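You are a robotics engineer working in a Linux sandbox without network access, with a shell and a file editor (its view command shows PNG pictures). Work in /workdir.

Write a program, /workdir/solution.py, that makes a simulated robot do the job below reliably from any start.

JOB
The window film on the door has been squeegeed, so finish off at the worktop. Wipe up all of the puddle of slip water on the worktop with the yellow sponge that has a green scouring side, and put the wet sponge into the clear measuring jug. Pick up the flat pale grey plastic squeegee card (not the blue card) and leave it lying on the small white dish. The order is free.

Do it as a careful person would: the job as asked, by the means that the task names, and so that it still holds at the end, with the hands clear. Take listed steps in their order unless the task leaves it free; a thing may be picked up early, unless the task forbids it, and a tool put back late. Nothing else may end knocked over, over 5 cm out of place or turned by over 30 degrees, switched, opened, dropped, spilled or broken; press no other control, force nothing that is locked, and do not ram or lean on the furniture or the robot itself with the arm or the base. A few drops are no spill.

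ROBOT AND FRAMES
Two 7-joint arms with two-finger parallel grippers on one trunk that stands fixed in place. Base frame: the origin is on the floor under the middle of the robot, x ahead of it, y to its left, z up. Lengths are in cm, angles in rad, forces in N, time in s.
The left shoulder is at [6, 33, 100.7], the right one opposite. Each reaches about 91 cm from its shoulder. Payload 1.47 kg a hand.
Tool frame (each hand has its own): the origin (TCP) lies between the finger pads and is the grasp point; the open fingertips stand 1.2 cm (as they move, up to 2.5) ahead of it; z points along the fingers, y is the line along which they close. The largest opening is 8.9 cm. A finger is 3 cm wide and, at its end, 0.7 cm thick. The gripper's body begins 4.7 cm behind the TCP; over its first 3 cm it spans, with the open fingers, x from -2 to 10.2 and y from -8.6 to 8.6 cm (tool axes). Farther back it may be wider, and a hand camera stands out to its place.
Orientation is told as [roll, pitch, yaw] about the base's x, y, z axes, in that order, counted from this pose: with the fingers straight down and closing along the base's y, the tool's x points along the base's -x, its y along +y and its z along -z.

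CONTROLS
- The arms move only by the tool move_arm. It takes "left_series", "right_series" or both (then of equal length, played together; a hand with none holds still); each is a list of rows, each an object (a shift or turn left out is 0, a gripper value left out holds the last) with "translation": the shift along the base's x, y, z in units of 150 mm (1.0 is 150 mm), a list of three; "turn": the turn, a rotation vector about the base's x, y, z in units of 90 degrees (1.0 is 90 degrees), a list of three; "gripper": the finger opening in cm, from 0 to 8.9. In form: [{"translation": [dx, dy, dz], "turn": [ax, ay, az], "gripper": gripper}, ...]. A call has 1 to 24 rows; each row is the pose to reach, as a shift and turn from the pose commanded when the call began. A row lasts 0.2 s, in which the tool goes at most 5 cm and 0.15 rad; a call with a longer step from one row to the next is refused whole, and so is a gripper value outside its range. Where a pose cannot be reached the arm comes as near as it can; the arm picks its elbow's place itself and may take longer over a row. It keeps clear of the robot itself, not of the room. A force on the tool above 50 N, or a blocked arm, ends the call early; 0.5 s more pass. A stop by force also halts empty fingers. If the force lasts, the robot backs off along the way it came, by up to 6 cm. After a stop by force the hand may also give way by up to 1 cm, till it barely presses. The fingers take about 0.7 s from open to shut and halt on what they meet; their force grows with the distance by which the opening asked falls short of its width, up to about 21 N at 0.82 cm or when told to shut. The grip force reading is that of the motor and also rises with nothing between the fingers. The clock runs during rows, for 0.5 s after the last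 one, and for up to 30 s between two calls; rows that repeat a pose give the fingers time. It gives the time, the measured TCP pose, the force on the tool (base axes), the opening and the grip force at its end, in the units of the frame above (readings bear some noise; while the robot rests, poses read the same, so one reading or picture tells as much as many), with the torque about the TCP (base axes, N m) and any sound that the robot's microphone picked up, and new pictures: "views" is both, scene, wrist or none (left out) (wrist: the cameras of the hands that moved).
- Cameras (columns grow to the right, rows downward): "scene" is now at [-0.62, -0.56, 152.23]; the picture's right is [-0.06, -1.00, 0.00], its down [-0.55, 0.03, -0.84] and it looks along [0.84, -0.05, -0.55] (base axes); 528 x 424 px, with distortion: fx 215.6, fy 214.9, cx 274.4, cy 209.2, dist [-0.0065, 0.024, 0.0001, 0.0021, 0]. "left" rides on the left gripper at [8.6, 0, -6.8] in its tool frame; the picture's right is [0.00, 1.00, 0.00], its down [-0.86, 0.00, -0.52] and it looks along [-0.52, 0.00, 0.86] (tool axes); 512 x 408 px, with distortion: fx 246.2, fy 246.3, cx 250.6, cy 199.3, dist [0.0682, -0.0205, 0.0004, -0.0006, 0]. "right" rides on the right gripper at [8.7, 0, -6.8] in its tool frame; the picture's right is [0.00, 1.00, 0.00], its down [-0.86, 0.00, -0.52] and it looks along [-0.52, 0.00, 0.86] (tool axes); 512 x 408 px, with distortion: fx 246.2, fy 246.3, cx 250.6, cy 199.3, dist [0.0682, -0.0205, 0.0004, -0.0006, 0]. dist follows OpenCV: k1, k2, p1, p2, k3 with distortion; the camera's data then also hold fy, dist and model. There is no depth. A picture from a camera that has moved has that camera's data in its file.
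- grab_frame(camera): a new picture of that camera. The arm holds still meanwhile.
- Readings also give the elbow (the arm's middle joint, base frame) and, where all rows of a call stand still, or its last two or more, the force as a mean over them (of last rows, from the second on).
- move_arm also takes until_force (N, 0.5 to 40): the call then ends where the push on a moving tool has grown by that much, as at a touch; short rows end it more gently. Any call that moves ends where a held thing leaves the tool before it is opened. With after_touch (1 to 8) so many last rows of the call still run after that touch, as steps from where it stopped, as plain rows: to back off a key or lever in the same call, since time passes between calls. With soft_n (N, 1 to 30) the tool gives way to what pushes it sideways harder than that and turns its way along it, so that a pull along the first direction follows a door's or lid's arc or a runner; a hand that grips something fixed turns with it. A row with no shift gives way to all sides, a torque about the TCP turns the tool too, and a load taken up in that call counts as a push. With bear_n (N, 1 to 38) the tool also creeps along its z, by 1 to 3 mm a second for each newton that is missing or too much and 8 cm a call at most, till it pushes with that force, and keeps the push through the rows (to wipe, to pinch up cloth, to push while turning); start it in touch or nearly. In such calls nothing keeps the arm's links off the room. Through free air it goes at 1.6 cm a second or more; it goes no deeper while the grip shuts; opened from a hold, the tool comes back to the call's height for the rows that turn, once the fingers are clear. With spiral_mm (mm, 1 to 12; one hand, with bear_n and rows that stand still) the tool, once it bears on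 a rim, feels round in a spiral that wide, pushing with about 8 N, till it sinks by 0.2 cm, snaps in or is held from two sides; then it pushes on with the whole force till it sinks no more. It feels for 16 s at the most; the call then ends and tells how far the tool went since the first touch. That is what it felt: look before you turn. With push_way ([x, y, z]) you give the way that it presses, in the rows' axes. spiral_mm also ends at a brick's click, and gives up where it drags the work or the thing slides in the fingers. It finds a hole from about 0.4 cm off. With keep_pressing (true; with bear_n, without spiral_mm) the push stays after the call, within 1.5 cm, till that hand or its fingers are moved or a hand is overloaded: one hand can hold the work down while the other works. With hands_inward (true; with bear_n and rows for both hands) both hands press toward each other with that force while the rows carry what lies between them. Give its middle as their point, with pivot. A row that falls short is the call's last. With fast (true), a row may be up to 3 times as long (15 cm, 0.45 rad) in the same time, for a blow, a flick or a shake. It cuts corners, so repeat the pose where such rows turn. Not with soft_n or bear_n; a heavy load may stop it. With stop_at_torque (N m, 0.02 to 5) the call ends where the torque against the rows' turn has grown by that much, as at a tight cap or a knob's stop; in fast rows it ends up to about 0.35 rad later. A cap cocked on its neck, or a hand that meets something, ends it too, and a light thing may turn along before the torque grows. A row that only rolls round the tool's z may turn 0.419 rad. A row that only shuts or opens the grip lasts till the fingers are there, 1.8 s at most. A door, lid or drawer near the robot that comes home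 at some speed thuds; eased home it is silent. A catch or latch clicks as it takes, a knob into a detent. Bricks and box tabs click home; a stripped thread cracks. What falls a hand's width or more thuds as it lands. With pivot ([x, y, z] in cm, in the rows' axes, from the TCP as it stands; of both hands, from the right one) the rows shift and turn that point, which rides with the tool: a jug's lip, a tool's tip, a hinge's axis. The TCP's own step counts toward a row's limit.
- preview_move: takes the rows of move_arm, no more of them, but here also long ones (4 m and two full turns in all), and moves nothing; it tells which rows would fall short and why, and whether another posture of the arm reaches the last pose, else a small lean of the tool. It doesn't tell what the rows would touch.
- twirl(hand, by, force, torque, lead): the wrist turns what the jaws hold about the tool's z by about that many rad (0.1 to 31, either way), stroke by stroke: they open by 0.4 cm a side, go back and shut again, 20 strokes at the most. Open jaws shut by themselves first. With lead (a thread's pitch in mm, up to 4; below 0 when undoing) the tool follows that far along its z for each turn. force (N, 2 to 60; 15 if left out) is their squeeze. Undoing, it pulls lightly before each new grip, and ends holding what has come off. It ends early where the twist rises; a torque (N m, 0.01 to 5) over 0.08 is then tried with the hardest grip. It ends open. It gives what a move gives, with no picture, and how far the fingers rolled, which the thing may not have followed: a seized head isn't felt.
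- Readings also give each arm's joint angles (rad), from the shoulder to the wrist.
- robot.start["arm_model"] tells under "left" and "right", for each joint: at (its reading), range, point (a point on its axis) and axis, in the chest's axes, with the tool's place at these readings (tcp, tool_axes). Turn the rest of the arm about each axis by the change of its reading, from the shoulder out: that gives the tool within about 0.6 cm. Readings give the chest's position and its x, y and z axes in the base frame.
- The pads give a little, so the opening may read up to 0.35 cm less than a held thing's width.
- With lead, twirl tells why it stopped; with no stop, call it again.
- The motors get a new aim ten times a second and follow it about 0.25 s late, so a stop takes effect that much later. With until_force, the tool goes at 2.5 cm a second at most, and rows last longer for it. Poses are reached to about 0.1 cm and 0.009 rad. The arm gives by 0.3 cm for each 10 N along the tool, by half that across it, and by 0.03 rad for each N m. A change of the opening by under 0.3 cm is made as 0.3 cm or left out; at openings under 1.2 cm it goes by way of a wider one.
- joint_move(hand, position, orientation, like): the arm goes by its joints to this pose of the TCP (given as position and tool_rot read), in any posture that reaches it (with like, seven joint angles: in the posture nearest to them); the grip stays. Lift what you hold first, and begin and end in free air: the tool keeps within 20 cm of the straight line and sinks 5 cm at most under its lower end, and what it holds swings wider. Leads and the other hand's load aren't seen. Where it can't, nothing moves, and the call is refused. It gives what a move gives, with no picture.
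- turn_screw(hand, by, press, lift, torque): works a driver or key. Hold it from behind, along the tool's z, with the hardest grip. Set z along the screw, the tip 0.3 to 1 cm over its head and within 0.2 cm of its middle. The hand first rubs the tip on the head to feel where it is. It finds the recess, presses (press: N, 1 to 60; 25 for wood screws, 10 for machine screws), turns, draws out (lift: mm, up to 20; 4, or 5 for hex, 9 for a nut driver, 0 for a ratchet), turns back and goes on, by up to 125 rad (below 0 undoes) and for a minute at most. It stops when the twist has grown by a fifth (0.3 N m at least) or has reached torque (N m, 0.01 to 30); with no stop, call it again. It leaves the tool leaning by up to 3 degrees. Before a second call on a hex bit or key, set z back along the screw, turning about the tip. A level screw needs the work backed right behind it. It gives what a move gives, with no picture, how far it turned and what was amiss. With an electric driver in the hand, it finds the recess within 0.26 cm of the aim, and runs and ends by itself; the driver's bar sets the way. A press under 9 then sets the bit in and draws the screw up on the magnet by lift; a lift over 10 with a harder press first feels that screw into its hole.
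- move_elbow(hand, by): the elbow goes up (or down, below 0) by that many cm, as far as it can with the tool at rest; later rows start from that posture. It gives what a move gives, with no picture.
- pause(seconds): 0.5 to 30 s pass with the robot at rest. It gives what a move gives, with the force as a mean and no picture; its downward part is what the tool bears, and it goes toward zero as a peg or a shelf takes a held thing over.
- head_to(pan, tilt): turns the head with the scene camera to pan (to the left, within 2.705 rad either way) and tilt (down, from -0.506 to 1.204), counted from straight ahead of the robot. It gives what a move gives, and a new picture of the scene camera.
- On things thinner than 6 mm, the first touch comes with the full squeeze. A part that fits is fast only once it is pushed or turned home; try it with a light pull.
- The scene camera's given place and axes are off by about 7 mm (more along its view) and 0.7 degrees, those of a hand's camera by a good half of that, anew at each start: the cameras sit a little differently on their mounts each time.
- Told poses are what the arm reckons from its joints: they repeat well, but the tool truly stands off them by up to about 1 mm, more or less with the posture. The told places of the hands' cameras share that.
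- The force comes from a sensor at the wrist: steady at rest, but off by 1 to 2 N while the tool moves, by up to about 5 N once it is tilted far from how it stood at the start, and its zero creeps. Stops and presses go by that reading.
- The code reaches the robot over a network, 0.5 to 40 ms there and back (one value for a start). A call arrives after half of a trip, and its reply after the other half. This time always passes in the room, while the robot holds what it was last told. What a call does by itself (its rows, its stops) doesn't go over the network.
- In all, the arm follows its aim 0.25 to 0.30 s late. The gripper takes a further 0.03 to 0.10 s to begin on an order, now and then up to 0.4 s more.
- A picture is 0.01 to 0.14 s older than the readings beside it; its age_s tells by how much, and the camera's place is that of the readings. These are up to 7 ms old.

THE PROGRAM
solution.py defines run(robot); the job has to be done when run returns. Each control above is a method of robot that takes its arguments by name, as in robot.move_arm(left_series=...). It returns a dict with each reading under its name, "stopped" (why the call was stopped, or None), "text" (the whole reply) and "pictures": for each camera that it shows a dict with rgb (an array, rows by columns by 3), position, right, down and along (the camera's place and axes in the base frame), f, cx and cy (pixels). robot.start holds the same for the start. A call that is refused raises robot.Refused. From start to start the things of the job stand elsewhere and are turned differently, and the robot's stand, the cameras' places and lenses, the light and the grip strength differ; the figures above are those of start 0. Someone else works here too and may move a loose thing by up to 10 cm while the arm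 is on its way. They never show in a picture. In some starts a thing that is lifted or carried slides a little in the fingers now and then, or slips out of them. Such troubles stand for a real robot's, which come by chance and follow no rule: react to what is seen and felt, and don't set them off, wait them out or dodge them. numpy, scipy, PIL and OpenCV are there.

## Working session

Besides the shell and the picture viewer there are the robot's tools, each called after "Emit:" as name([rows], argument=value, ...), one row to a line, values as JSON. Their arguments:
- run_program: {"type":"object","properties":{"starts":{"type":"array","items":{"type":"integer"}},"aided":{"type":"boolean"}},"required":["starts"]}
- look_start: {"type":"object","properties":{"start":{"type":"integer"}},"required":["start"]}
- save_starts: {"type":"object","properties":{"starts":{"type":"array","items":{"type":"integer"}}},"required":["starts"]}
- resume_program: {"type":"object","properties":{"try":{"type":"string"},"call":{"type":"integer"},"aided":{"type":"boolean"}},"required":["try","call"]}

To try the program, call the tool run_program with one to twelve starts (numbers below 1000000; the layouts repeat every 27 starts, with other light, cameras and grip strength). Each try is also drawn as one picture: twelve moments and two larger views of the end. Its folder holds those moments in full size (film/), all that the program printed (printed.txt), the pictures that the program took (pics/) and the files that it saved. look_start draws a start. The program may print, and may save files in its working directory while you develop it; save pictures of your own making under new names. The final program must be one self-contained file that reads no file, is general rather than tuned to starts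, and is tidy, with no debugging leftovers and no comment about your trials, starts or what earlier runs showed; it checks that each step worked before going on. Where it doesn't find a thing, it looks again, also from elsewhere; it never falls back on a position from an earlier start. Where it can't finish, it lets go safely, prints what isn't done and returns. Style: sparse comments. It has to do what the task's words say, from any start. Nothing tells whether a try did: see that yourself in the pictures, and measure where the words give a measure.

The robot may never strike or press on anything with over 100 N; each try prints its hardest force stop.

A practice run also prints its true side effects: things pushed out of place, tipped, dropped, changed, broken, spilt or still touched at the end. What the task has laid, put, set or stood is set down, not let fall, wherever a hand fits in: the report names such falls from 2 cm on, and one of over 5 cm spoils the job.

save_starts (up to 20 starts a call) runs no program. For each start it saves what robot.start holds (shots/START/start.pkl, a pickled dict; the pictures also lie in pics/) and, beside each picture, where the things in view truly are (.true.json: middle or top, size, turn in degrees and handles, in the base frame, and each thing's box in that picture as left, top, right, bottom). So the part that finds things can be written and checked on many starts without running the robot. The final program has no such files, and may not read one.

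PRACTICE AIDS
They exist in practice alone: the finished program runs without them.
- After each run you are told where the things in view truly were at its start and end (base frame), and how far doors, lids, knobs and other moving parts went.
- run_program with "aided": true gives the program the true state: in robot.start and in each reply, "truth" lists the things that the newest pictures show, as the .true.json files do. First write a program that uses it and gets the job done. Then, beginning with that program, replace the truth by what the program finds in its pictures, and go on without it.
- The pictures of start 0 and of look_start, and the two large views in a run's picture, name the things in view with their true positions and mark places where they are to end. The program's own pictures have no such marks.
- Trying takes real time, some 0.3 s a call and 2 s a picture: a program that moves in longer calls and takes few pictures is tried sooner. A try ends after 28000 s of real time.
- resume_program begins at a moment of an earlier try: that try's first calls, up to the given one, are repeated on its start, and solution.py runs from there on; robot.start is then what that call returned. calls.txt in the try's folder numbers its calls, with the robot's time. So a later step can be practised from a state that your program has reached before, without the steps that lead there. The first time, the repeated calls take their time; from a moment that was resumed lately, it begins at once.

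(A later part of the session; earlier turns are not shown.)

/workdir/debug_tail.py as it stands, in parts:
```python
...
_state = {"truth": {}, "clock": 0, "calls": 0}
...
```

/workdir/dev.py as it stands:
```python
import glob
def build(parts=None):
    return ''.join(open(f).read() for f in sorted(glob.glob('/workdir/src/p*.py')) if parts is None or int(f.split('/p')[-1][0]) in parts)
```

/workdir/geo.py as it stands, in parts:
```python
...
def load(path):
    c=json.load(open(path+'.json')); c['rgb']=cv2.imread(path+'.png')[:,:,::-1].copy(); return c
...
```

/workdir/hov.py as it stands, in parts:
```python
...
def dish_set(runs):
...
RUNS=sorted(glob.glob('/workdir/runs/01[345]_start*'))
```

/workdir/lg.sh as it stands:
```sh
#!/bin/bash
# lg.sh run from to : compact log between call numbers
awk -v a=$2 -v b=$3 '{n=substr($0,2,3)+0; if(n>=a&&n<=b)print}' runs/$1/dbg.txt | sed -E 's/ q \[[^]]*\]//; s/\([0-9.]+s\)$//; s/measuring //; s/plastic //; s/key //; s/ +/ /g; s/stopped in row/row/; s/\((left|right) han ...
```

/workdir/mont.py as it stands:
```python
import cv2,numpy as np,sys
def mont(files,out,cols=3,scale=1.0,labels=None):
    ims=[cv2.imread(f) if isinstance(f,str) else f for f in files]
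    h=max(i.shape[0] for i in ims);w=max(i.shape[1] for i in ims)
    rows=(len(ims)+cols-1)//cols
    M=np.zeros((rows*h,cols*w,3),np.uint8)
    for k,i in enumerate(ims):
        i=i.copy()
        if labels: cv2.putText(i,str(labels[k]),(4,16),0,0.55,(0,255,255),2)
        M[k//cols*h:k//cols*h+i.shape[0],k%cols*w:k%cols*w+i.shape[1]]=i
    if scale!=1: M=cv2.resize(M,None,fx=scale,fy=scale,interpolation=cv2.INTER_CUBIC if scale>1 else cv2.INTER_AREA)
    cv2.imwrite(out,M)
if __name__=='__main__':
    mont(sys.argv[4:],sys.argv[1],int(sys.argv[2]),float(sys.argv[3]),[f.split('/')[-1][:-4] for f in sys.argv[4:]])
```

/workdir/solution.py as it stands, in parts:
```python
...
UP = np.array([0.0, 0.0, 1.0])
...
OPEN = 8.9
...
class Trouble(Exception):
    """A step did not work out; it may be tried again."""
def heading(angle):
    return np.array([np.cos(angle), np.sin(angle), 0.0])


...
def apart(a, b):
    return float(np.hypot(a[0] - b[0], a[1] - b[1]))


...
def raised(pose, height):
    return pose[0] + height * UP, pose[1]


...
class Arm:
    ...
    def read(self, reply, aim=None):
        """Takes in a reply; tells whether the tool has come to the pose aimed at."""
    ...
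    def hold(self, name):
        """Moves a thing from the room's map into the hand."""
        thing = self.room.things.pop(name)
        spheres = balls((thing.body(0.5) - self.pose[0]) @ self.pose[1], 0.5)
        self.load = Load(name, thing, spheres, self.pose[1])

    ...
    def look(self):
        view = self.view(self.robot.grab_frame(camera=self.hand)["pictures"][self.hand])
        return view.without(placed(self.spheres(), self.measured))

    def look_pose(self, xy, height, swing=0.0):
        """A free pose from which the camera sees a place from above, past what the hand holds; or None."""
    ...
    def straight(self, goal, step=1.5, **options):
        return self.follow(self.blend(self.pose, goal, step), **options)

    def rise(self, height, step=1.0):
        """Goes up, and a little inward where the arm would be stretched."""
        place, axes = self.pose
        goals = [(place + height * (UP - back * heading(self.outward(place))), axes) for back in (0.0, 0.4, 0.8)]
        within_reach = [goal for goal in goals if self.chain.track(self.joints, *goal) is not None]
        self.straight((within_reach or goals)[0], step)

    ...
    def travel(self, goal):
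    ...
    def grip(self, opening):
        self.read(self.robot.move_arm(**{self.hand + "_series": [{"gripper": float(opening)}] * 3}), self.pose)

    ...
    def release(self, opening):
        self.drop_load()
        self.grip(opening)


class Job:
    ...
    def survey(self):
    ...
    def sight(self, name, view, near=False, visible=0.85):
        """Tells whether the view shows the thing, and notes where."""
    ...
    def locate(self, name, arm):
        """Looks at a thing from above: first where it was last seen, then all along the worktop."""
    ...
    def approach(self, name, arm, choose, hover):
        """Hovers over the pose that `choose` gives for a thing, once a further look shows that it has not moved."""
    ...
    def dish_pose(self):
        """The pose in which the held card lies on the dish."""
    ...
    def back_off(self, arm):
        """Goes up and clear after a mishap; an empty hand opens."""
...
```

```bash
cd /workdir && r=$(ls -d runs/*start84 | tail -1); echo $r; ls $r; cut -c1-210 $r/dbg.txt | sed -n 1,60p
```

```text
runs/023_start84
calls.txt
dbg.txt
film
film.png
pics
printed.txt
solution.py
[  1    3.6]     joint_move left 0 [50.0, 28.49, 129.0] F [-0.9, -0.1, -0.9] o 8.9 0.0 q [0.1, -0.5, 0.0, 1.9, 0.0, 1.0, 0.0] 
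[  2    3.6]     grab_frame left sponge[65.0, 12.3, 92.6] measuring jug[60.7, 42.7, 98.2] plastic card[59.0, -13.9, 91.3] key dish[60.5, -37.5, 92.2]
[  3    7.3]     joint_move right 0 [49.98, -28.45, 128.97] F [-2.3, -2.2, -2.4] o 8.9 0.0 q [0.1, -0.5, -0.0, 1.9, -0.0, 1.0, 0.0] 
[  4    7.3]     grab_frame right sponge[65.0, 12.3, 92.6] measuring jug[60.7, 42.7, 98.2] plastic card[59.0, -13.9, 91.3] key dish[60.5, -37.5, 92.2]
[  4    7.3] sponge 0.85 -> Thing([65.3 12.2], 90, h3.2+0.0, s0.89) (0.7s)
[  4    7.3] jug 0.85 -> Thing([62.3 43.7], 210, h14.5+0.0, s0.63) (0.1s)
[  4    7.3] card 0.85 -> Thing([ 58.8 -13.8], 285, h0.3+0.0, s0.92) (1.3s)
[  4    7.3] dish 0.85 -> Thing([ 60.4 -37.3], 0, h2.3+0.0, s0.99) (0.0s)
[  4    7.3] find_puddle -> True (0.1s)
[  4    7.3] unwind [ 50.  -17.  118.5] yaw-160 lean34>20 -> None (0.0s)
[  4    7.3] plan [ 50.  -17.  118.5] yaw-160 lean34>20 -> list7 (0.0s)
[  5   11.9]     move_arm right 8 [49.94, -16.97, 118.46] F [-2.2, -2.4, -2.2] o 8.9 0.1 q [0.2, -0.5, 0.1, 2.1, 0.1, 0.9, -0.0] 
[  6   11.9]     grab_frame right sponge[65.0, 12.3, 92.6] measuring jug[60.7, 42.7, 98.2] plastic card[59.0, -13.9, 91.3] key dish[60.5, -37.5, 92.2]
[  6   11.9] card 0.85 -> Thing([ 58.8 -13.8], 285, h0.3+0.0, s0.94) (1.3s)
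[  6   11.9] dish 0.85 -> Thing([ 60.3 -37.2], 0, h2.3+0.0, s0.98) (0.0s)
[  6   11.9] card_is_on_dish -> False (1.4s)
[  6   11.9] card_grasp -> [ 59.8 -13.5  93.8] yaw-75 lean0>90 (0.0s)
[  6   11.9] plan [ 59.8 -13.5  98.3] yaw-75 lean0>90 -> list14 (0.0s)
[  7   16.9]     move_arm right 15 [59.71, -13.51, 98.26] F [-0.4, 0.1, 0.1] o 8.9 0.1 q [0.3, 0.3, 0.0, 1.6, -0.0, 1.2, -1.5] 
[  8   16.9]     grab_frame right sponge[65.0, 12.3, 92.6] measuring jug[60.7, 42.7, 98.2] plastic card[59.0, -13.9, 91.3] key dish[60.5, -37.5, 92.2]
[  8   16.9] card 0.7 -> Thing([ 59.1 -14.1], 284, h0.3+0.0, s0.94) (0.5s)
[  8   16.9] card_grasp -> [ 60.  -13.8  93.8] yaw-76 lean0>90 (0.0s)
[  9   18.5]     move_arm right 2 [59.99, -13.81, 98.32] F [-0.2, 0.1, -0.2] o 8.9 0.0 q [0.3, 0.3, 0.0, 1.6, -0.0, 1.2, -1.5] 
[ 10   20.2]     move_arm right 3 [59.98, -13.81, 98.32] F [-0.2, 0.0, 0.0] o 2.56 0.0 q [0.3, 0.3, 0.0, 1.6, -0.0, 1.2, -1.5] 
[ 11   22.4]     move_arm right 8 [60.0, -13.79, 95.01] F [-0.2, -0.1, 0.1] o 2.56 0.0 q [0.3, 0.4, 0.0, 1.6, -0.0, 1.2, -1.5] 
[ 12   26.4]     move_arm right 22 [60.06, -13.77, 93.86] F [-0.7, -0.2, 1.0] o 2.56 0.1 q [0.3, 0.4, 0.0, 1.6, -0.0, 1.1, -1.5] stopped in row 17 (right hand): the force on the tool changed by as much as
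[ 13   27.7]     move_arm right 3 [60.06, -13.77, 93.87] F [-0.4, 0.1, 0.4] o 1.28 0.3 q [0.3, 0.4, 0.0, 1.6, -0.0, 1.1, -1.5] 
[ 14   29.6]     move_arm right 3 [60.05, -13.77, 93.87] F [-0.3, 0.0, 0.0] o 0.8 0.4 q [0.3, 0.4, 0.0, 1.6, -0.0, 1.1, -1.5] 
[ 15   31.0]     move_arm right 3 [60.06, -13.77, 93.88] F [-0.2, 0.0, 0.0] o 1.28 0.1 q [0.3, 0.4, 0.0, 1.6, -0.0, 1.1, -1.5] 
[ 16   32.4]     move_arm right 3 [60.06, -13.77, 93.88] F [-0.4, 0.0, 0.1] o 0.8 0.1 q [0.3, 0.4, 0.0, 1.6, -0.0, 1.1, -1.5] 
[ 17   33.7]     move_arm right 3 [60.06, -13.77, 93.88] F [-0.3, 0.1, 0.0] o 1.31 0.1 q [0.3, 0.4, 0.0, 1.6, -0.0, 1.1, -1.5] 
[ 18   35.1]     move_arm right 3 [60.06, -13.77, 93.88] F [-0.3, 0.0, 0.1] o 0.8 3.4 q [0.3, 0.4, 0.0, 1.6, -0.0, 1.1, -1.5] 
[ 18   35.1] pinch 0.8 -> True (0.0s)
[ 19   37.5]     move_arm right 9 [60.02, -13.84, 98.39] F [-0.4, 0.1, -0.2] o 0.8 3.9 q [0.3, 0.3, 0.0, 1.5, -0.0, 1.3, -1.5] 
[ 19   37.5] take_card -> None (0.7s)
[ 19   37.5] dish_pose -> [ 61.3 -36.9  96.2] yaw-77 lean0>193 (0.0s)
[ 19   37.5] plan [ 62.5 -41.8  98.4] yaw-77 lean0>193 -> list13 (0.1s)
[ 20   41.0]     move_arm right 14 [62.4, -41.89, 98.37] F [-0.2, 0.1, 0.1] o 0.8 4.8 q [-0.1, 0.3, -0.1, 1.6, 0.0, 1.2, -2.0] 
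[ 21   41.0]     grab_frame right sponge[65.0, 12.3, 92.6] measuring jug[60.7, 42.7, 98.2] plastic card[61.7, -41.9, 95.9] key dish[60.5, -37.5, 92.2]
[ 21   41.0] dish 0.35 -> Thing([ 60.5 -37.8], 0, h2.3+0.0, s0.95) (0.0s)
[ 21   41.0] dish_pose -> [ 61.5 -37.5  96.2] yaw-77 lean0>193 (0.0s)
[ 22   42.4]     move_arm right 4 [61.46, -37.49, 98.38] F [-0.2, 0.0, -0.2] o 0.8 3.9 q [-0.0, 0.3, -0.1, 1.6, 0.0, 1.2, -1.9] 
[ 23   46.8]     move_arm right 23 [61.44, -37.53, 96.25] F [-0.2, 0.1, 0.1] o 0.8 3.7 q [-0.0, 0.3, -0.1, 1.7, 0.0, 1.2, -1.9] stopped in row 19 (right hand): the force on the tool changed by as much as
[ 24   48.2]     move_arm right 3 [61.44, -37.53, 96.24] F [-0.1, 0.0, 0.1] o 2.5 0.0 q [-0.0, 0.3, -0.1, 1.7, 0.0, 1.2, -1.9] 
[ 25   50.0]     move_arm right 6 [61.5, -37.51, 100.27] F [-0.2, 0.2, -0.3] o 2.5 0.1 q [-0.0, 0.3, -0.1, 1.6, 0.0, 1.3, -1.9] 
[ 26   51.7]     move_arm right 3 [61.5, -37.51, 100.25] F [-0.2, 0.1, -0.3] o 8.9 0.0 q [-0.0, 0.3, -0.1, 1.6, 0.0, 1.3, -1.9] 
[ 26   51.7] lay_card -> None (0.2s)
[ 26   51.7] unwind [ 51.1 -37.  118.5] yaw175 lean34>-5 -> None (0.0s)
[ 26   51.7] plan [ 51.1 -37.  118.5] yaw175 lean34>-5 -> list17 (0.0s)
[ 27   55.9]     move_arm right 18 [51.09, -37.04, 118.51] F [-1.2, -1.6, -2.0] o 8.9 0.1 q [-0.1, -0.5, 0.0, 2.1, 0.0, 0.9, -0.0] 
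[ 28   55.9]     grab_frame right sponge[65.0, 12.3, 92.6] measuring jug[60.7, 42.7, 98.2] plastic card[60.7, -37.6, 93.7] key dish[60.5, -37.5, 92.2]
[ 28   55.9] card 0.85 -> Thing([ 60.5 -37.4], 284, h0.3+2.4, s0.71) (1.3s)
[ 28   55.9] dish 0.85 -> Thing([ 60.4 -37.3], 0, h2.3+0.0, s0.85) (0.0s)
[ 28   55.9] card_is_on_dish -> True (1.4s)
[ 28   55.9] unwind [ 50.  -28.5 129. ] yaw-174 lean43>6 -> None (0.0s)
[ 28   55.9] plan [ 50.  -28.5 129. ] yaw-174 lean43>6 -> list6 (0.0s)
[ 29   59.3]     move_arm right 7 [49.98, -28.48, 129.0] F [-2.0, -2.5, -2.3] o 8.9 0.0 q [-0.0, -0.5, 0.1, 1.9, 0.1, 1.0, -0.1] 
[ 29   59.3] unwind [ 53.   41.9 118.5] yaw-169 lean34>11 -> None (0.0s)
[ 29   59.3] plan [ 53.   41.9 118.5] yaw-169 lean34>11 -> list7 (0.0s)
[ 30   61.6]     move_arm left 8 [53.04, 41.9, 118.53] F [-0.6, -0.2, -0.3] o 8.9 0.0 q [-0.0, -0.4, -0.1, 2.1, -0.1, 0.9, 0.1] 
```

```bash
cd /workdir && cat > t_hov.py <<'E'
from hov import *
import mont, cv2
ims=[];labs=[]
for name,s,v in dish_set(RUNS):
    off=s['tr']['card'][:2]-s['tr']['dish'][:2]
    if np.hypot(*off)<1.5 and len(ims)<9 and (not labs or labs[-1].split()[0]!=name):
        im=cv2.imread(s['f']+'.png'); m=~np.isfinite(v.tones[...,0])
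        e=cv2.morphologyEx(m.astype(np.uint8),cv2.MORPH_GRADIENT,np.ones((2,2)))>0; im[e]=(0,0,255)
        ims.append(im); labs.append(f"{name} z{s['tcp'][2]:.1f}")
mont.mont(ims,'view/a.png',3,0.8,labs)
E
python3 t_hov.py; python3 rep.py 015 30 | cut -c1-600
```

```text
55 Done. [ 78  168.5] fetch1 wipe1 elb0 J3=0.4 | 
60 Done. [ 63  147.5] fetch0 wipe1 elb2 J3=1.1 | 15:!the held thing slipped out
64 Not done: the card is not on the dish. [168  331.6] fetch0 wipe1 elb5 J3=2.9 | 25:!the held thing slipped out; 35:!the fingers missed the card's rib"; 47:!the fingers missed the card's rib"; 59:!the fingers missed the card's rib"; 71:!the fingers missed the card's rib"; 83:!the fingers missed the card's rib"; 95:!the fingers missed the card's rib"; 107:!the fingers missed the card's rib"; 119:!the fingers missed the card's rib"
65 Not done: the sponge is not in the jug. [ 70  194.9] fetch0 wipe1 elb1 J3=2.9 | 59:!there is no free way; 60:!there is no free way
66 Not done: the card is not on the dish; the sponge is not in the jug. [250  465.6] fetch1 wipe1 elb2 J3=0.5 | 14:!the held thing slipped out; 32:!the held thing slipped out; 56:: thud; 56:!the held thing slipped out; 74:: thud; 74:!the held thing slipped out; 105:!the hand does not line up with the dish; 108:!the held thing slipped out; 126:!the held thing slipped out; 150:!the hand does not line up with the card; 174:!the hand does not line up with the card; 227:!the hand does not line up with the jug; 237:!the hand does not line up with the jug; 243:!the jug cannot be reached
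67 Done. [117  237.9] fetch1 wipe1 elb1 J3=0.9 | 34:!the hand does not line up with the dish; 54:!the hand does not line up with the dish; 57:!the held thing slipped out
68 Done. [ 96  203.3] fetch1 wipe1 elb0 J3=0.3 | 21:!the held thing slipped out
69 Not done: the sponge is not in the jug. [ 80  222.2] fetch1 wipe1 elb2 J3=1.8 | 68:!there is no free way; 69:!there is no free way
70 Not done: the card is not on the dish. [227  431.9] fetch0 wipe1 elb4 J3=2.9 | 34:!the hand does not line up with the dish; 54:!the hand does not line up with the dish; 74:!the hand does not line up with the dish; 94:!the hand does not line up with the dish; 114:!the hand does not line up with the dish; 134:!the hand does not line up with the dish; 154:!the hand does not line up with the dish; 174:!the hand does not line up with the dish; 181:: thud; 181:!the held thing slipped out
71 Not done: the card is not on the dish. [227  414.2] fetch1 wipe1 elb4 J3=2.9 | 17:: thud; 17:!the held thing slipped out; 39:!the held thing slipped out; 49:!the fingers met something on their way down; 64:dish moved 11.1; 65:: crash; 66:dish moved 831.6; 72:!the dish is not to be seen; 81:: thud; 81:!the held thing slipped out; 103:!the dish is not to be seen; 125:!the dish is not to be seen; 148:!the dish is not to be seen; 170:!the dish is not to be seen
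72 Done. [ 74  162.5] fetch1 wipe1 elb1 J3=0.5 | 15:!the held thing slipped out; 16:!stopped in row 1 (right hand): the held thing left the tool;
73 Not done: the card is not on the dish. [154  297.2] fetch0 wipe1 elb1 J3=2.1 | 13:!the fingers missed the card's rib"; 18:card moved 1.2; 27:!the held thing slipped out; 37:!the fingers missed the card's rib"; 49:!the fingers missed the card's rib"; 61:!the fingers missed the card's rib"; 73:!the fingers missed the card's rib"; 85:!the fingers missed the card's rib"; 97:!the fingers missed the card's rib"; 109:!the fingers missed the card's rib"
```

View /workdir/view/a.png

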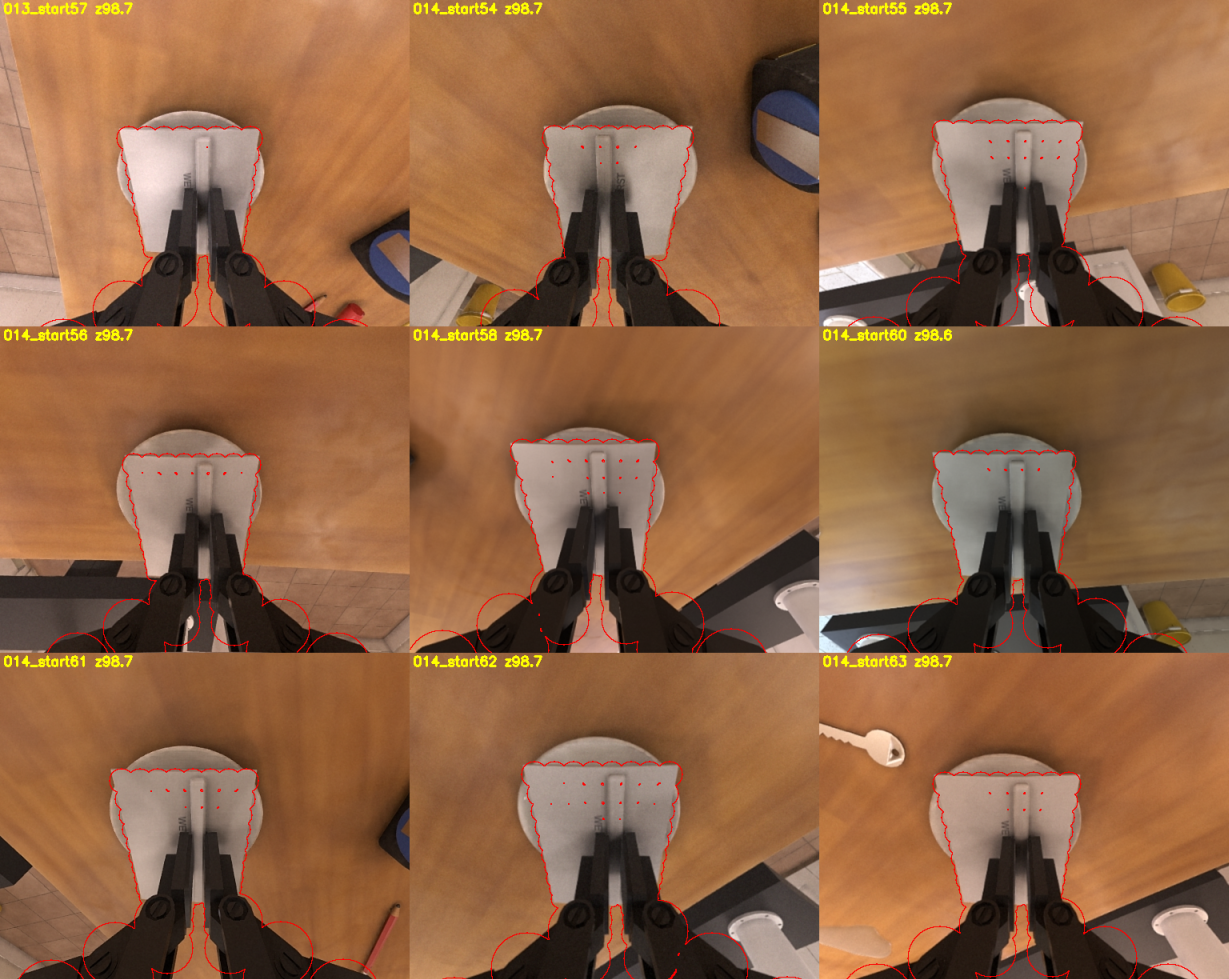

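```bash
cd /workdir && for n in 010 011 012 013 014; do python3 rep.py $n 6 2>/dev/null| cut -c1-260; done; for r in 010_start27 011_start36 012_start45 014_start54 015_start64; do echo == $r; grep -n -A16 "def take_card" runs/$r/solution.py | cut -d- -f2- | grep -E "grip|touch|rise"; done
```

```text
57 Done. [ 74  168.5] fetch1 wipe1 elb2 J3=2.8 | 
54 Done. [100  210.3] fetch1 wipe1 elb3 J3=0.9 | 35:!could not line up with the dish; 45:!stopped in row 14 (right hand): the held thing left the tool
55 <run_path>.Trouble: no free way [139  266.1] fetch0 wipe0 elb20 J3=0.7 | 35:!could not line up with the dish; 68:!could not line up with the dish; 101:!could not line up with the dish; 125:!could not line up with the dish; 139:!no free way
56 Done. [ 77  169.7] fetch1 wipe1 elb2 J3=2.9 | 
58 Done. [ 74  163.7] fetch0 wipe1 elb0 J3=0.8 | 15:!stopped in row 5 (right hand): the held thing left the tool;
59 Done. [ 57  135.2] fetch0 wipe1 elb1 J3=1.5 | 15:!stopped in row 11 (right hand): the held thing left the tool; 16:!the arm fell short
60 Not done: the sponge is not in the jug [250  488.5] fetch0 wipe1 elb19 J3=1.8 | 73:!the jug is not to be seen; 95:!the jug is not to be seen; 117:!the jug is not to be seen; 139:!the jug is not to be seen; 161:!the jug is not to be seen; 183:!the jug is not
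61 Done. [ 74  161.0] fetch1 wipe1 elb1 J3=0.7 | 
62 Done. [ 74  163.8] fetch1 wipe1 elb1 J3=0.6 | 
63 Done. [ 76  168.5] fetch1 wipe1 elb3 J3=1.3 | 
== 010_start27
== 011_start36
== 012_start45
== 014_start54
        arm.straight(raised(grasp, 3.0), step=0.4, grip=3.4)
        arm.straight(raised(grasp, 1.2), step=0.5, touch=4)
        if not arm.straight(raised(grasp, -0.8), step=0.1, touch=2):
            raise Trouble("the fingers did not touch the card")
        arm.grip(0)
== 015_start64
        arm.straight(raised(grasp, 3.0), step=0.4, grip=3.4)
        if arm.straight(raised(grasp, 1.2), step=0.5, touch=4):
        if not arm.straight(raised(grasp, -0.8), step=0.1, touch=2):
            raise Trouble("the fingers did not touch the card")
        arm.grip(0)
        arm.rise(3.0, step=0.6)
```

```bash
cd /workdir && ls shots | head -3; python3 - <<'E'
import json,glob
f=sorted(glob.glob('/workdir/shots/*/pics/*right*.true.json'))[0]
for t in json.load(open(f)):
    print(t)
E
cat exp_grip4.py | head -60; ./lg.sh 015_start73 20 50 | cut -c1-150
```

```text
0
1
10
time_s
things

def _rel(robot, arm, name):
    r = robot.grab_frame(camera=arm.hand)
    c = [t["centre"] for t in r["truth"] if t["name"] == name]
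    return "?" if not c else "/".join(f"{v:.1f}" for v in (np.array(c[0]) - arm.measured[0]))

def _carry(robot, arm, name, seconds, info):
    t0 = _state["clock"]; p = arm.pose; r = (p[0] + [0, -3, 0], p[1])
    try:
        while _state["clock"] - t0 < seconds:
            info += " " + _rel(robot, arm, name)
            arm.follow([x for k in range(11) for x in arm.blend(p, r, 1.6) + arm.blend(r, p, 1.6)])
        print(info, _rel(robot, arm, name), "HELD"); return True
    except Trouble as e:
        print(info, f"LOST {_state['clock']-t0:.0f}s"); return False

def _run(robot):
    job = Job(robot); job.survey()
    def card(hard):
        arm = job.right
        job.locate("card", arm)
        grasp = job.approach("card", arm, job.card_grasp, 4.5)
        arm.grip(2.6); arm.straight(raised(grasp, 1.2), step=0.5); arm.straight(raised(grasp, -0.8), step=0.1, touch=3.5)
        arm.grip(0) if hard else arm.pinch(RIB_WIDTH)
        info = f"card {arm.opening} {arm.squeeze}N"
        if arm.opening < 0.4: print(info, "gone at closing"); return job.back_off(arm)
        arm.hold("card")
        try: arm.rise(1.2, step=0.4)
        except Trouble: print(info, "lost on lifting"); return job.back_off(arm)
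        if _carry(robot, arm, "plastic card", 36, info):
            arm.straight(raised(arm.pose, -1.1), step=0.3); arm.release(2.5)
        job.back_off(arm)
    def deep(_):
        L, R = job.left, job.right
        job.locate("sponge", L)
        job.close_on_sponge(job.approach("sponge", L, job.fetching_grasp, 4.5))
        spot = np.array([58.0, 9.0]); turn = wrap(0.3 - L.load.thing.yaw, np.pi)
        job.set_down(L, L.load.pose(at(spot, 1.6), turned(turn * UP) @ L.load.level)); L.retire()
        job.locate("card", R); job.take_card()
        turn = wrap(0.3 - bearing(R.pose[1][:, 0]), np.pi)
        pose = R.load.pose(at(spot, 3.35), turned(turn * UP) @ R.load.level)
        R.rise(2.0); R.travel(raised(pose, 3.5)); R.straight(raised(pose, -0.3), step=0.2, touch=3)
        R.release(2.5); R.rise(4); R.grip(OPEN)
        c = [t["centre"] for t in robot.grab_frame(camera="right")["truth"] if t["name"] == "plastic card"][0]
        R.straight((np.array([c[0], c[1], c[2] + 4]), R.pose[1])); R.straight((np.array([c[0], c[1], c[2] + 0.4]), R.pose[1]), step=0.5, touch=4)
        R.grip(7.05); R.grip(7.05)
        info = f"deep card {R.opening} {R.squeeze}N"
        R.hold("card"); R.rise(3.0)
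        _carry(robot, R, "plastic card", 100, info)
    for f, a in ((card, 1), (card, 1), (deep, 0)):
        try: f(a)
        except Trouble as e: print("trouble", e)
20 pic right sponge[69.6, 14.4, 92.6] jug[58.4, 41.9, 98.2] card[57.9, -25.9, 91.3] dish[66.8, -41.6, 92.2]
20 card 0.7 -> Thing([ 57.9 -25.9], 214, h0.3+0.0, t0, s0.94) 
20 card_grasp -> [ 58.5 -26.7 93.8] yaw-146 lean0>90 
21 right 2 [58.41, -26.75, 98.21] F [0.1, 0.1, 0.1] o 8.83 0.1 
22 right 5 [58.45, -26.75, 96.76] F [0.2, -0.1, 0.1] o 3.43 0.1 
23 right 5 [58.42, -26.73, 94.92] F [0.1, -0.1, 0.1] o 3.43 0.1 
24 right 22 [58.48, -26.72, 93.81] F [-0.1, 0.0, 0.8] o 3.43 0.1 row 15 : touch
25 right 3 [58.5, -26.72, 93.9] F [0.4, 0.4, 2.6] o 0.81 23.9 
26 right 7 [58.46, -26.72, 96.82] F [0.1, 0.1, -0.4] o 0.81 24.4 
26 take_card -> None 
26 dish_pose -> [ 67.4 -42.3 96.2] yaw-145 lean0>268 
27 right 9 [64.89, -38.04, 100.6] F [0.1, -0.4, -0.2] o 0.0 17.4 row 6 : the held thing left the tool; the commanded 
27 lay_card RAISED Trouble('the held thing slipped out')
28 right 3 [64.91, -38.01, 100.64] F [0.0, 0.2, -0.1] o 8.88 0.0 
28 back_off -> None 
29 right 10 [54.9, -36.47, 118.46] F [0.4, 0.3, -0.5] o 8.88 0.1 
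30 pic right sponge[69.6, 14.4, 92.6] jug[58.4, 41.9, 98.2] card[62.7, -33.6, 91.3] dish[66.8, -41.6, 92.2]
30 card 0.85 -> Thing([ 62.7 -33.4], 208, h0.3+0.0, t0, s0.91) 
30 dish 0.85 -> Thing([ 66.9 -41.5], 0, h2.3+0.0, t0, s0.99) 
30 card_is_on_dish -> False 
30 card_grasp -> [ 63.2 -34.3 93.8] yaw-152 lean0>90 
31 right 10 [63.22, -34.31, 98.23] F [0.2, 0.2, -0.2] o 8.88 0.0 
32 pic right sponge[69.6, 14.4, 92.6] jug[58.4, 41.9, 98.2] card[62.7, -33.6, 91.3] dish[66.8, -41.6, 92.2]
32 card 0.7 -> Thing([ 62.7 -33.6], 208, h0.3+0.0, t0, s0.94) 
32 card_grasp -> [ 63.2 -34.4 93.8] yaw-152 lean0>90 
33 right 2 [63.21, -34.43, 98.28] F [0.3, 0.1, -0.1] o 8.88 0.0 
34 right 5 [63.16, -34.45, 96.77] F [0.0, 0.0, 0.0] o 3.43 0.0 
35 right 5 [63.22, -34.43, 95.05] F [-0.4, 0.1, 1.9] o 3.43 0.0 
36 right 22 [63.22, -34.4, 94.96] F [0.4, -0.4, 0.9] o 3.43 0.8 row 4 : touch
37 right 3 [63.22, -34.4, 94.96] F [0.2, 0.0, -0.2] o 0.0 19.7 
37 take_card RAISED Trouble("the fingers missed the card's rib")
38 right 3 [63.22, -34.4, 94.96] F [0.1, 0.1, -0.2] o 1.49 0.0 
39 right 7 [63.19, -34.39, 99.96] F [0.1, 0.1, -0.4] o 1.49 0.1 
40 right 3 [63.18, -34.47, 99.94] F [0.2, 0.3, -0.1] o 8.88 0.1 
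40 back_off -> None 
41 right 10 [53.28, -33.51, 118.52] F [0.2, 0.3, -0.5] o 8.88 0.1 
42 pic right sponge[69.6, 14.4, 92.6] jug[58.4, 41.9, 98.2] card[62.7, -33.6, 91.3] dish[66.8, -41.6, 92.2]
42 card 0.85 -> Thing([ 62.7 -33.3], 208, h0.3+0.0, t0, s0.93) 
42 dish 0.85 -> Thing([ 66.9 -41.4], 0, h2.3+0.0, t0, s0.99) 
42 card_is_on_dish -> False 
42 card_grasp -> [ 63.2 -34.2 93.8] yaw-152 lean0>90 
43 right 11 [63.17, -34.22, 98.19] F [0.3, 0.3, -0.2] o 8.88 0.1 
44 pic right sponge[69.6, 14.4, 92.6] jug[58.4, 41.9, 98.2] card[62.7, -33.6, 91.3] dish[66.8, -41.6, 92.2]
44 card 0.7 -> Thing([ 62.7 -33.6], 208, h0.3+0.0, t0, s0.94) 
44 card_grasp -> [ 63.2 -34.4 93.8] yaw-152 lean0>90 
45 right 2 [63.1, -34.42, 98.22] F [0.2, 0.3, 0.0] o 8.88 0.0 
46 right 5 [63.15, -34.42, 96.7] F [0.3, 0.1, -0.1] o 3.35 0.0 
47 right 5 [63.19, -34.4, 95.02] F [0.0, 0.8, 2.2] o 3.35 0.1 
48 right 22 [63.18, -34.45, 95.01] F [0.6, 0.1, 1.3] o 3.4 0.1 row 3 : touch
49 right 3 [63.16, -34.46, 94.99] F [0.2, 0.1, -0.1] o 0.0 19.9 
49 take_card RAISED Trouble("the fingers missed the card's rib")
50 right 3 [63.16, -34.46, 94.99] F [0.3, 0.0, 0.0] o 1.49 0.0 
```

```bash
cd /workdir && python3 - <<'E'
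import json,glob
f=sorted(glob.glob('/workdir/shots/0/pics/*right*.true.json'))[0]
for t in json.load(open(f))['things']:
    print(t)
E
ls runs/015_start64/pics | head -5; ./lg.sh 015_start64 12 36 | cut -c1-150
```

```text
{'name': 'sponge', 'centre': [77.9, 16.7, 92.6], 'corners': [[78.9, 22.0, 91.3], [72.6, 15.6, 91.3], [76.9, 11.4, 91.3], [83.2, 17.8, 92.7]], 'top_z': 94.2, 'box': [419, 299, 431, 315]}
{'name': 'measuring jug', 'centre': [72.5, 47.3, 98.2], 'size': [17.3, 12.0, 14.5], 'yaw': 169.0, 'tilt': 0, 'foot_top_z': [91.0, 105.5], 'handles': [[64.6, 48.9, 99.0]]}
{'name': 'plastic card', 'centre': [54.4, -33.2, 91.3], 'size': [10.0, 7.2, 0.7], 'yaw': 51.0, 'tilt': 0, 'foot_top_z': [91.0, 91.7], 'box': [148, 194, 212, 244]}
{'name': 'key dish', 'centre': [70.9, -42.8, 92.2], 'size': [11.0, 11.0, 2.4], 'yaw': -99.0, 'tilt': 0, 'foot_top_z': [91.0, 93.4], 'box': [139, 268, 170, 303]}
{'name': 'rear ceiling lamp dimmer', 'centre': [41.9, 78.9, 115.2], 'handles': [[41.9, 78.8, 115.2]], 'moves': 'turns', 'axis': [0.0, 1.0, 0.0], 'pivot': [41.9, 79.7, 115.2], 'now': 189.0, 'shut_open': [0.0, 270.0]}
{'name': 'shelf lamp dimmer', 'centre': [45.4, 78.9, 115.2], 'handles': [[45.4, 78.8, 115.2]], 'moves': 'turns', 'axis': [0.0, 1.0, 0.0], 'pivot': [45.4, 79.7, 115.2], 'now': 0.0, 'shut_open': [0.0, 270.0]}
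{'name': 'porch lamp dimmer', 'centre': [49.0, 78.9, 115.2], 'handles': [[49.0, 78.8, 115.2]], 'moves': 'turns', 'axis': [0.0, 1.0, 0.0], 'pivot': [49.0, 79.7, 115.2], 'now': 0.0, 'shut_open': [0.0, 270.0]}
000_left.json
000_left.png
000_right.json
000_right.png
000_scene.json
12 right 22 [57.92, -29.56, 93.76] F [0.1, 0.1, 0.4] o 3.4 0.1 row 15 : touch
13 right 3 [57.96, -29.57, 93.9] F [0.3, -0.1, 2.8] o 0.8 28.2 
14 right 7 [57.83, -29.57, 96.74] F [0.3, 0.0, -0.1] o 0.8 27.8 
14 take_card -> None 
14 dish_pose -> [ 61.6 -45.8 96.2] yaw152 lean0>90 
15 right 9 [61.55, -45.69, 98.64] F [0.1, 0.1, -0.2] o 0.8 27.5 
16 pic right sponge[53.6, 5.4, 92.6] jug[59.7, 32.6, 98.2] card[61.3, -46.2, 96.1] dish[61.1, -46.7, 92.2]
16 dish 0.35 -> Thing([ 61.1 -47. ], 0, h2.3+0.0, t0, s0.32) 
17 right 13 [62.71, -24.43, 118.55] F [1.1, 0.1, 1.1] o 0.8 28.0 
18 pic right sponge[53.6, 5.4, 92.6] jug[59.7, 32.6, 98.2] card[63.2, -25.8, 116.4] dish[61.1, -46.7, 92.2]
18 dish 0.85 -> Thing([ 61.2 -46.8], 0, h2.3+0.0, t0, s0.92) 
18 dish_pose -> [ 61.7 -46. 96.2] yaw152 lean0>90 
19 right 13 [61.64, -45.92, 98.67] F [0.0, 0.2, 0.0] o 0.8 27.1 
20 pic right sponge[53.6, 5.4, 92.6] jug[59.7, 32.6, 98.2] card[61.4, -46.4, 96.1] dish[61.1, -46.7, 92.2]
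20 dish 0.35 -> Thing([ 61.4 -46.7], 0, h2.3+0.0, t0, s0.31) 
21 right 13 [62.87, -24.56, 118.52] F [1.0, 0.1, 1.2] o 0.8 28.0 
22 pic right sponge[53.6, 5.4, 92.6] jug[59.7, 32.6, 98.2] card[63.4, -26.0, 116.4] dish[61.1, -46.7, 92.2]
22 dish 0.85 -> Thing([ 61.2 -46.8], 0, h2.3+0.0, t0, s0.90) 
22 dish_pose -> [ 61.7 -46. 96.2] yaw152 lean0>90 
23 right 13 [61.71, -45.92, 98.67] F [0.2, 0.2, -0.2] o 0.8 27.9 
24 pic right sponge[53.6, 5.4, 92.6] jug[59.7, 32.6, 98.2] card[61.5, -46.4, 96.1] dish[61.1, -46.7, 92.2]
24 dish 0.35 -> Thing([ 61.4 -46.7], 0, h2.3+0.0, t0, s0.27) 
25 right 13 [62.27, -35.68, 108.22] F [0.9, -0.4, 0.4] o 0.0 21.6 row 6 : the held thing left the tool; the commanded 
25 lay_card RAISED Trouble('the held thing slipped out')
26 right 3 [62.27, -35.63, 108.22] F [0.8, -0.1, 0.6] o 8.88 0.1 
26 back_off -> None 
27 right 8 [52.69, -36.33, 118.51] F [1.6, -0.3, 0.5] o 8.88 0.1 
28 pic right sponge[53.6, 5.4, 92.6] jug[59.7, 32.6, 98.2] card[63.6, -36.3, 91.3] dish[61.1, -46.7, 92.2]
28 card 0.85 -> Thing([ 63.6 -36.2], 134, h0.3+0.0, t0, s0.92) 
28 dish 0.85 -> Thing([ 60.9 -46.7], 0, h2.3+0.0, t0, s0.98) 
28 card_is_on_dish -> False 
28 card_grasp -> [ 62.9 -36.9 93.8] yaw134 lean0>90 
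29 right 11 [62.88, -36.85, 98.18] F [0.0, 0.2, 0.0] o 8.88 0.0 
30 pic right sponge[53.6, 5.4, 92.6] jug[59.7, 32.6, 98.2] card[63.6, -36.3, 91.3] dish[61.1, -46.7, 92.2]
30 card 0.7 -> Thing([ 63.4 -36.2], 312, h0.3+0.0, t0, s0.92) 
30 card_grasp -> [ 64.1 -35.5 93.8] yaw132 lean0>90 
31 right 3 [64.04, -35.47, 98.24] F [-0.2, 0.2, 0.0] o 8.88 0.0 
32 right 5 [64.1, -35.47, 96.74] F [-0.1, 0.0, 0.3] o 3.4 0.0 
33 right 5 [64.08, -35.48, 94.99] F [-0.1, 0.2, 0.2] o 3.4 0.1 
34 right 22 [64.13, -35.47, 94.1] F [0.2, 0.2, 0.6] o 3.4 0.1 row 13 : touch
35 right 3 [64.12, -35.47, 94.11] F [0.2, 0.3, 0.2] o 0.0 23.0 
35 take_card RAISED Trouble("the fingers missed the card's rib")
36 right 3 [64.14, -35.46, 94.15] F [0.6, 0.2, 1.1] o 1.48 0.1 
```

```bash
cd /workdir && ./lg.sh 015_start71 12 66 | cut -c1-140 | grep -v -E "card_grasp|dish_pose|back_off"
```

```text
12 right 22 [67.13, -21.45, 93.8] F [-0.3, 0.2, 0.8] o 3.36 0.0 row 15 : touch
13 right 3 [67.12, -21.42, 93.92] F [0.1, 0.4, 2.6] o 0.79 21.7 
14 right 7 [67.06, -21.39, 96.83] F [0.1, 0.1, 0.0] o 0.79 22.1 
14 take_card -> None 
15 right 11 [58.68, -40.55, 98.74] F [0.0, 0.1, -0.3] o 0.79 22.3 
16 pic right sponge[58.6, 23.9, 92.6] jug[77.3, 23.8, 98.2] card[58.0, -40.2, 96.1] dish[57.7, -40.0, 92.2]
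16 dish 0.35 -> Thing([ 58. -40.], 0, h2.3+0.0, t0, s0.38) 
17 right 16 [57.06, -17.61, 118.5] F [-1.0, 0.7, 0.0] o 0.0 17.5 row 16 : the held thing left the tool; the commanded heard: thud
17 lay_card RAISED Trouble('the held thing slipped out')
18 right 3 [57.07, -17.64, 118.5] F [-0.9, 0.7, -0.1] o 8.88 0.0 
19 right 11 [49.86, -20.47, 118.56] F [-0.4, 0.4, -0.6] o 8.88 0.1 
20 pic right sponge[58.6, 23.9, 92.6] jug[77.3, 23.8, 98.2] card[59.8, -17.4, 91.3] dish[57.7, -40.0, 92.2]
20 card 0.85 -> Thing([ 59.9 -17.4], 144, h0.3+0.0, t0, s0.93) 
20 dish 0.85 -> Thing([ 57.7 -39.9], 0, h2.3+0.0, t0, s0.97) 
20 card_is_on_dish -> False 
21 right 11 [59.28, -18.26, 98.18] F [0.0, 0.1, 0.3] o 8.88 0.1 
22 pic right sponge[58.6, 23.9, 92.6] jug[77.3, 23.8, 98.2] card[59.8, -17.4, 91.3] dish[57.7, -40.0, 92.2]
22 card 0.7 -> Thing([ 59.8 -17.4], 144, h0.3+0.0, t0, s0.94) 
23 right 2 [59.18, -18.24, 98.26] F [0.0, 0.0, 0.1] o 8.88 0.1 
24 right 5 [59.2, -18.27, 96.73] F [-0.1, 0.0, -0.1] o 3.41 0.1 
25 right 5 [59.24, -18.24, 94.94] F [-0.1, 0.0, 0.0] o 3.41 0.1 
26 right 22 [59.28, -18.24, 93.82] F [-0.1, 0.1, 0.7] o 3.41 0.0 row 16 : touch
27 right 3 [59.29, -18.22, 93.91] F [1.0, 0.2, 2.7] o 0.79 22.3 
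28 right 7 [59.19, -18.25, 96.78] F [0.1, 0.3, 0.1] o 0.79 22.3 
28 take_card -> None 
29 right 12 [57.13, -40.73, 98.76] F [0.0, 0.0, 0.0] o 0.79 22.5 
30 pic right sponge[58.6, 23.9, 92.6] jug[77.3, 23.8, 98.2] card[57.5, -40.2, 96.2] dish[57.7, -40.0, 92.2]
30 dish 0.35 -> Thing([ 57.7 -40.1], 0, h2.3+0.0, t0, s0.45) 
31 right 14 [56.93, -17.62, 118.54] F [-0.8, 0.5, -0.3] o 0.79 22.0 
32 pic right sponge[58.6, 23.9, 92.6] jug[77.3, 23.8, 98.2] card[58.4, -18.1, 116.4] dish[57.7, -40.0, 92.2]
32 dish 0.85 -> Thing([ 57.8 -39.9], 0, h2.3+0.0, t0, s0.97) 
33 right 14 [57.2, -40.72, 98.68] F [0.0, 0.1, -0.1] o 0.79 21.8 
34 pic right sponge[58.6, 23.9, 92.6] jug[77.3, 23.8, 98.2] card[57.5, -40.1, 96.1] dish[57.7, -40.0, 92.2]
34 dish 0.35 -> Thing([ 57.7 -40.1], 0, h2.3+0.0, t0, s0.48) 
35 right 14 [57.0, -17.71, 118.5] F [-1.0, 0.9, -0.3] o 0.79 22.3 
36 pic right sponge[58.6, 23.9, 92.6] jug[77.3, 23.8, 98.2] card[58.5, -18.2, 116.3] dish[57.7, -40.0, 92.2]
36 dish 0.85 -> Thing([ 57.8 -40. ], 0, h2.3+0.0, t0, s0.97) 
37 right 14 [57.21, -40.86, 98.69] F [0.0, 0.4, -0.5] o 0.79 22.2 
38 pic right sponge[58.6, 23.9, 92.6] jug[77.3, 23.8, 98.2] card[57.5, -40.3, 96.1] dish[57.7, -40.0, 92.2]
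38 dish 0.35 -> Thing([ 57.7 -40.1], 0, h2.3+0.0, t0, s0.39) 
39 right 14 [57.13, -33.23, 105.27] F [-0.3, 0.2, 0.2] o 0.0 18.3 row 5 : the held thing left the tool; the commanded 
39 lay_card RAISED Trouble('the held thing slipped out')
40 right 3 [57.14, -33.22, 105.28] F [-0.6, 0.5, 0.2] o 8.88 0.0 
41 right 8 [48.71, -32.81, 118.53] F [-0.9, 0.7, -0.6] o 8.88 0.1 
42 pic right sponge[58.6, 23.9, 92.6] jug[77.3, 23.8, 98.2] card[59.9, -30.8, 92.7] dish[57.7, -40.0, 92.2]
42 card 0.85 -> Thing([ 60.2 -30.8], 134, h0.3+0.0, t0, s0.78) 
42 dish 0.85 -> Thing([ 57.8 -40.1], 0, h2.3+0.0, t0, s0.88) 
42 card_is_on_dish -> False 
43 right 11 [59.43, -31.5, 98.28] F [-0.2, 0.2, 0.2] o 8.88 0.1 
44 pic right sponge[58.6, 23.9, 92.6] jug[77.3, 23.8, 98.2] card[59.9, -30.8, 92.7] dish[57.7, -40.0, 92.2]
44 card 0.7 -> Thing([ 59.1 -30.3], 310, h0.3+0.0, t0, s0.63) 
45 right 2 [59.79, -29.67, 98.3] F [-0.3, 0.0, 0.4] o 8.88 0.0 
46 pic right sponge[58.6, 23.9, 92.6] jug[77.3, 23.8, 98.2] card[59.9, -30.8, 92.7] dish[57.7, -40.0, 92.2]
46 card 0.7 -> Thing([ 59.1 -30.6], 129, h0.3+0.0, t0, s0.61) 
47 right 3 [58.26, -31.15, 98.32] F [-0.3, 0.2, 0.1] o 8.88 0.1 
48 right 5 [58.29, -31.15, 96.77] F [-0.2, 0.2, 0.2] o 3.36 0.1 
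49 right 5 [58.38, -31.04, 95.37] F [-0.3, 0.4, 0.1] o 3.36 0.1 row 5 : touch
49 take_card RAISED Trouble('the fingers met something on their way down')
50 right 3 [58.39, -31.04, 95.36] F [-0.2, 0.3, -0.1] o 4.87 0.1 
51 right 6 [58.39, -31.06, 100.08] F [0.1, 0.2, 0.0] o 4.87 0.1 
52 right 3 [58.39, -31.06, 100.07] F [-0.1, 0.4, -0.2] o 8.88 0.0 
53 right 11 [49.7, -30.97, 118.58] F [-0.5, 0.4, -0.3] o 8.88 0.0 
54 pic right sponge[58.6, 23.9, 92.6] jug[77.3, 23.8, 98.2] card[60.1, -30.3, 92.6] dish[57.6, -40.2, 92.2]
54 card 0.85 -> Thing([ 60.4 -30.4], 135, h0.3+0.0, t0, s0.79) 
54 dish 0.85 -> Thing([ 57.7 -40.3], 0, h2.3+0.0, t0, s0.94) 
54 card_is_on_dish -> False 
55 right 11 [59.7, -31.11, 98.24] F [-0.1, 0.1, -0.2] o 8.88 0.1 
56 pic right sponge[58.6, 23.9, 92.6] jug[77.3, 23.8, 98.2] card[60.1, -30.3, 92.6] dish[57.6, -40.2, 92.2]
56 card 0.7 -> Thing([ 59.5 -30.1], 132, h0.3+0.0, t0, s0.69) 
57 right 2 [58.75, -30.78, 98.3] F [0.2, 0.6, 0.3] o 8.88 0.0 
58 right 5 [58.76, -30.78, 96.76] F [0.0, 0.2, 0.0] o 3.36 0.1 
59 right 5 [58.77, -30.8, 94.99] F [0.0, 0.4, 0.0] o 3.36 0.0 
60 right 22 [58.82, -30.77, 93.8] F [-0.3, 0.1, 0.9] o 3.36 0.0 row 16 : touch
61 right 3 [58.82, -30.77, 93.84] F [0.3, 0.2, 1.0] o 0.79 22.0 
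62 right 7 [58.77, -30.78, 96.84] F [-0.1, 0.3, -0.5] o 0.79 21.8 
62 take_card -> None 
63 right 6 [56.99, -41.0, 98.76] F [0.0, 0.2, -0.4] o 0.79 22.0 
64 pic right sponge[58.6, 23.9, 92.6] jug[77.3, 23.8, 98.2] card[57.9, -41.1, 96.2] dish[48.8, -46.9, 86.1]
64 dish 0.35 -> Thing([ 57.4 -41.2], 0, h2.3+0.0, t0, s0.05) 
65 right 14 [57.05, -18.04, 118.61] F [-0.9, 0.5, -0.2] o 0.79 21.6 heard: crash
66 pic right sponge[58.6, 23.9, 92.6] jug[77.3, 23.8, 98.2] card[59.0, -18.9, 116.9] dish[70.7, 784.4, -6000.7]
66 dish 0.85 -> Thing([ 58.8 -28.6], 0, h2.3+0.0, t0, s0.08) 
```

```bash
cd /workdir && cp -r src src_v3 && cat > exp_drop.py <<'E'

import json
def _run(robot):
    job = Job(robot); job.survey(); arm = job.right
    rng = np.random.default_rng(int(1000 * abs(robot.start["right_position"][0] * robot.start["left_position"][1])) + 1)
    notes = []
    def truth():
        r = robot.grab_frame(camera="right")
        t = {t["name"]: t for t in r["truth"]}
        notes.append(dict(call=_state["calls"], tcp=arm.measured[0].tolist(), card=t.get("plastic card"), dish=t.get("key dish")))
        json.dump(notes, open("notes.json", "w"))
        return t.get("plastic card"), t.get("key dish")
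    for k in range(3):
        try:
            job.locate("card", arm)
            grasp = job.approach("card", arm, job.card_grasp, 4.5)
            arm.grip(2.6); arm.straight(raised(grasp, 1.2), step=0.5); arm.straight(raised(grasp, -0.8), step=0.1, touch=3.5)
            arm.grip(0)
            if arm.opening < 0.4: raise Trouble("missed")
            arm.hold("card"); arm.rise(3.8)
            pose = job.dish_pose(); d = rng.uniform(2, 9.5); a = rng.uniform(-1.9, 1.9)
            arm.straight((pose[0] + d * heading(a) + 1.4 * UP, pose[1]), step=2.5)
            arm.release(2.5)
        except Trouble as e:
            print("trouble", e); job.back_off(arm); continue
        arm.rise(4); arm.grip(OPEN)
        here = arm.pose
        c, dsh = truth()
        for swing in (0, 0.6):
            p = arm.look_pose(np.array(c["centre"][:2]), 38, swing)
            if p: arm.travel(p); c, dsh = truth()
        dd = apart(c["centre"], dsh["centre"])
        print(f"let go at {d:.1f}: lies {dd:.1f} off, z {c['centre'][2]}, tilt {c['tilt']}, foot/top {c['foot_top_z']}")
        job.sight("dish", arm.look())
        if c["tilt"] > 3 or c["centre"][2] < 92 and dd < 11.5: break
E
python3 - <<'E'
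import dev
s=dev.build()+open('debug_tail.py').read()+open('exp_drop.py').read()
open('solution.py','w').write(s)
E
```

```text
(no output)
```

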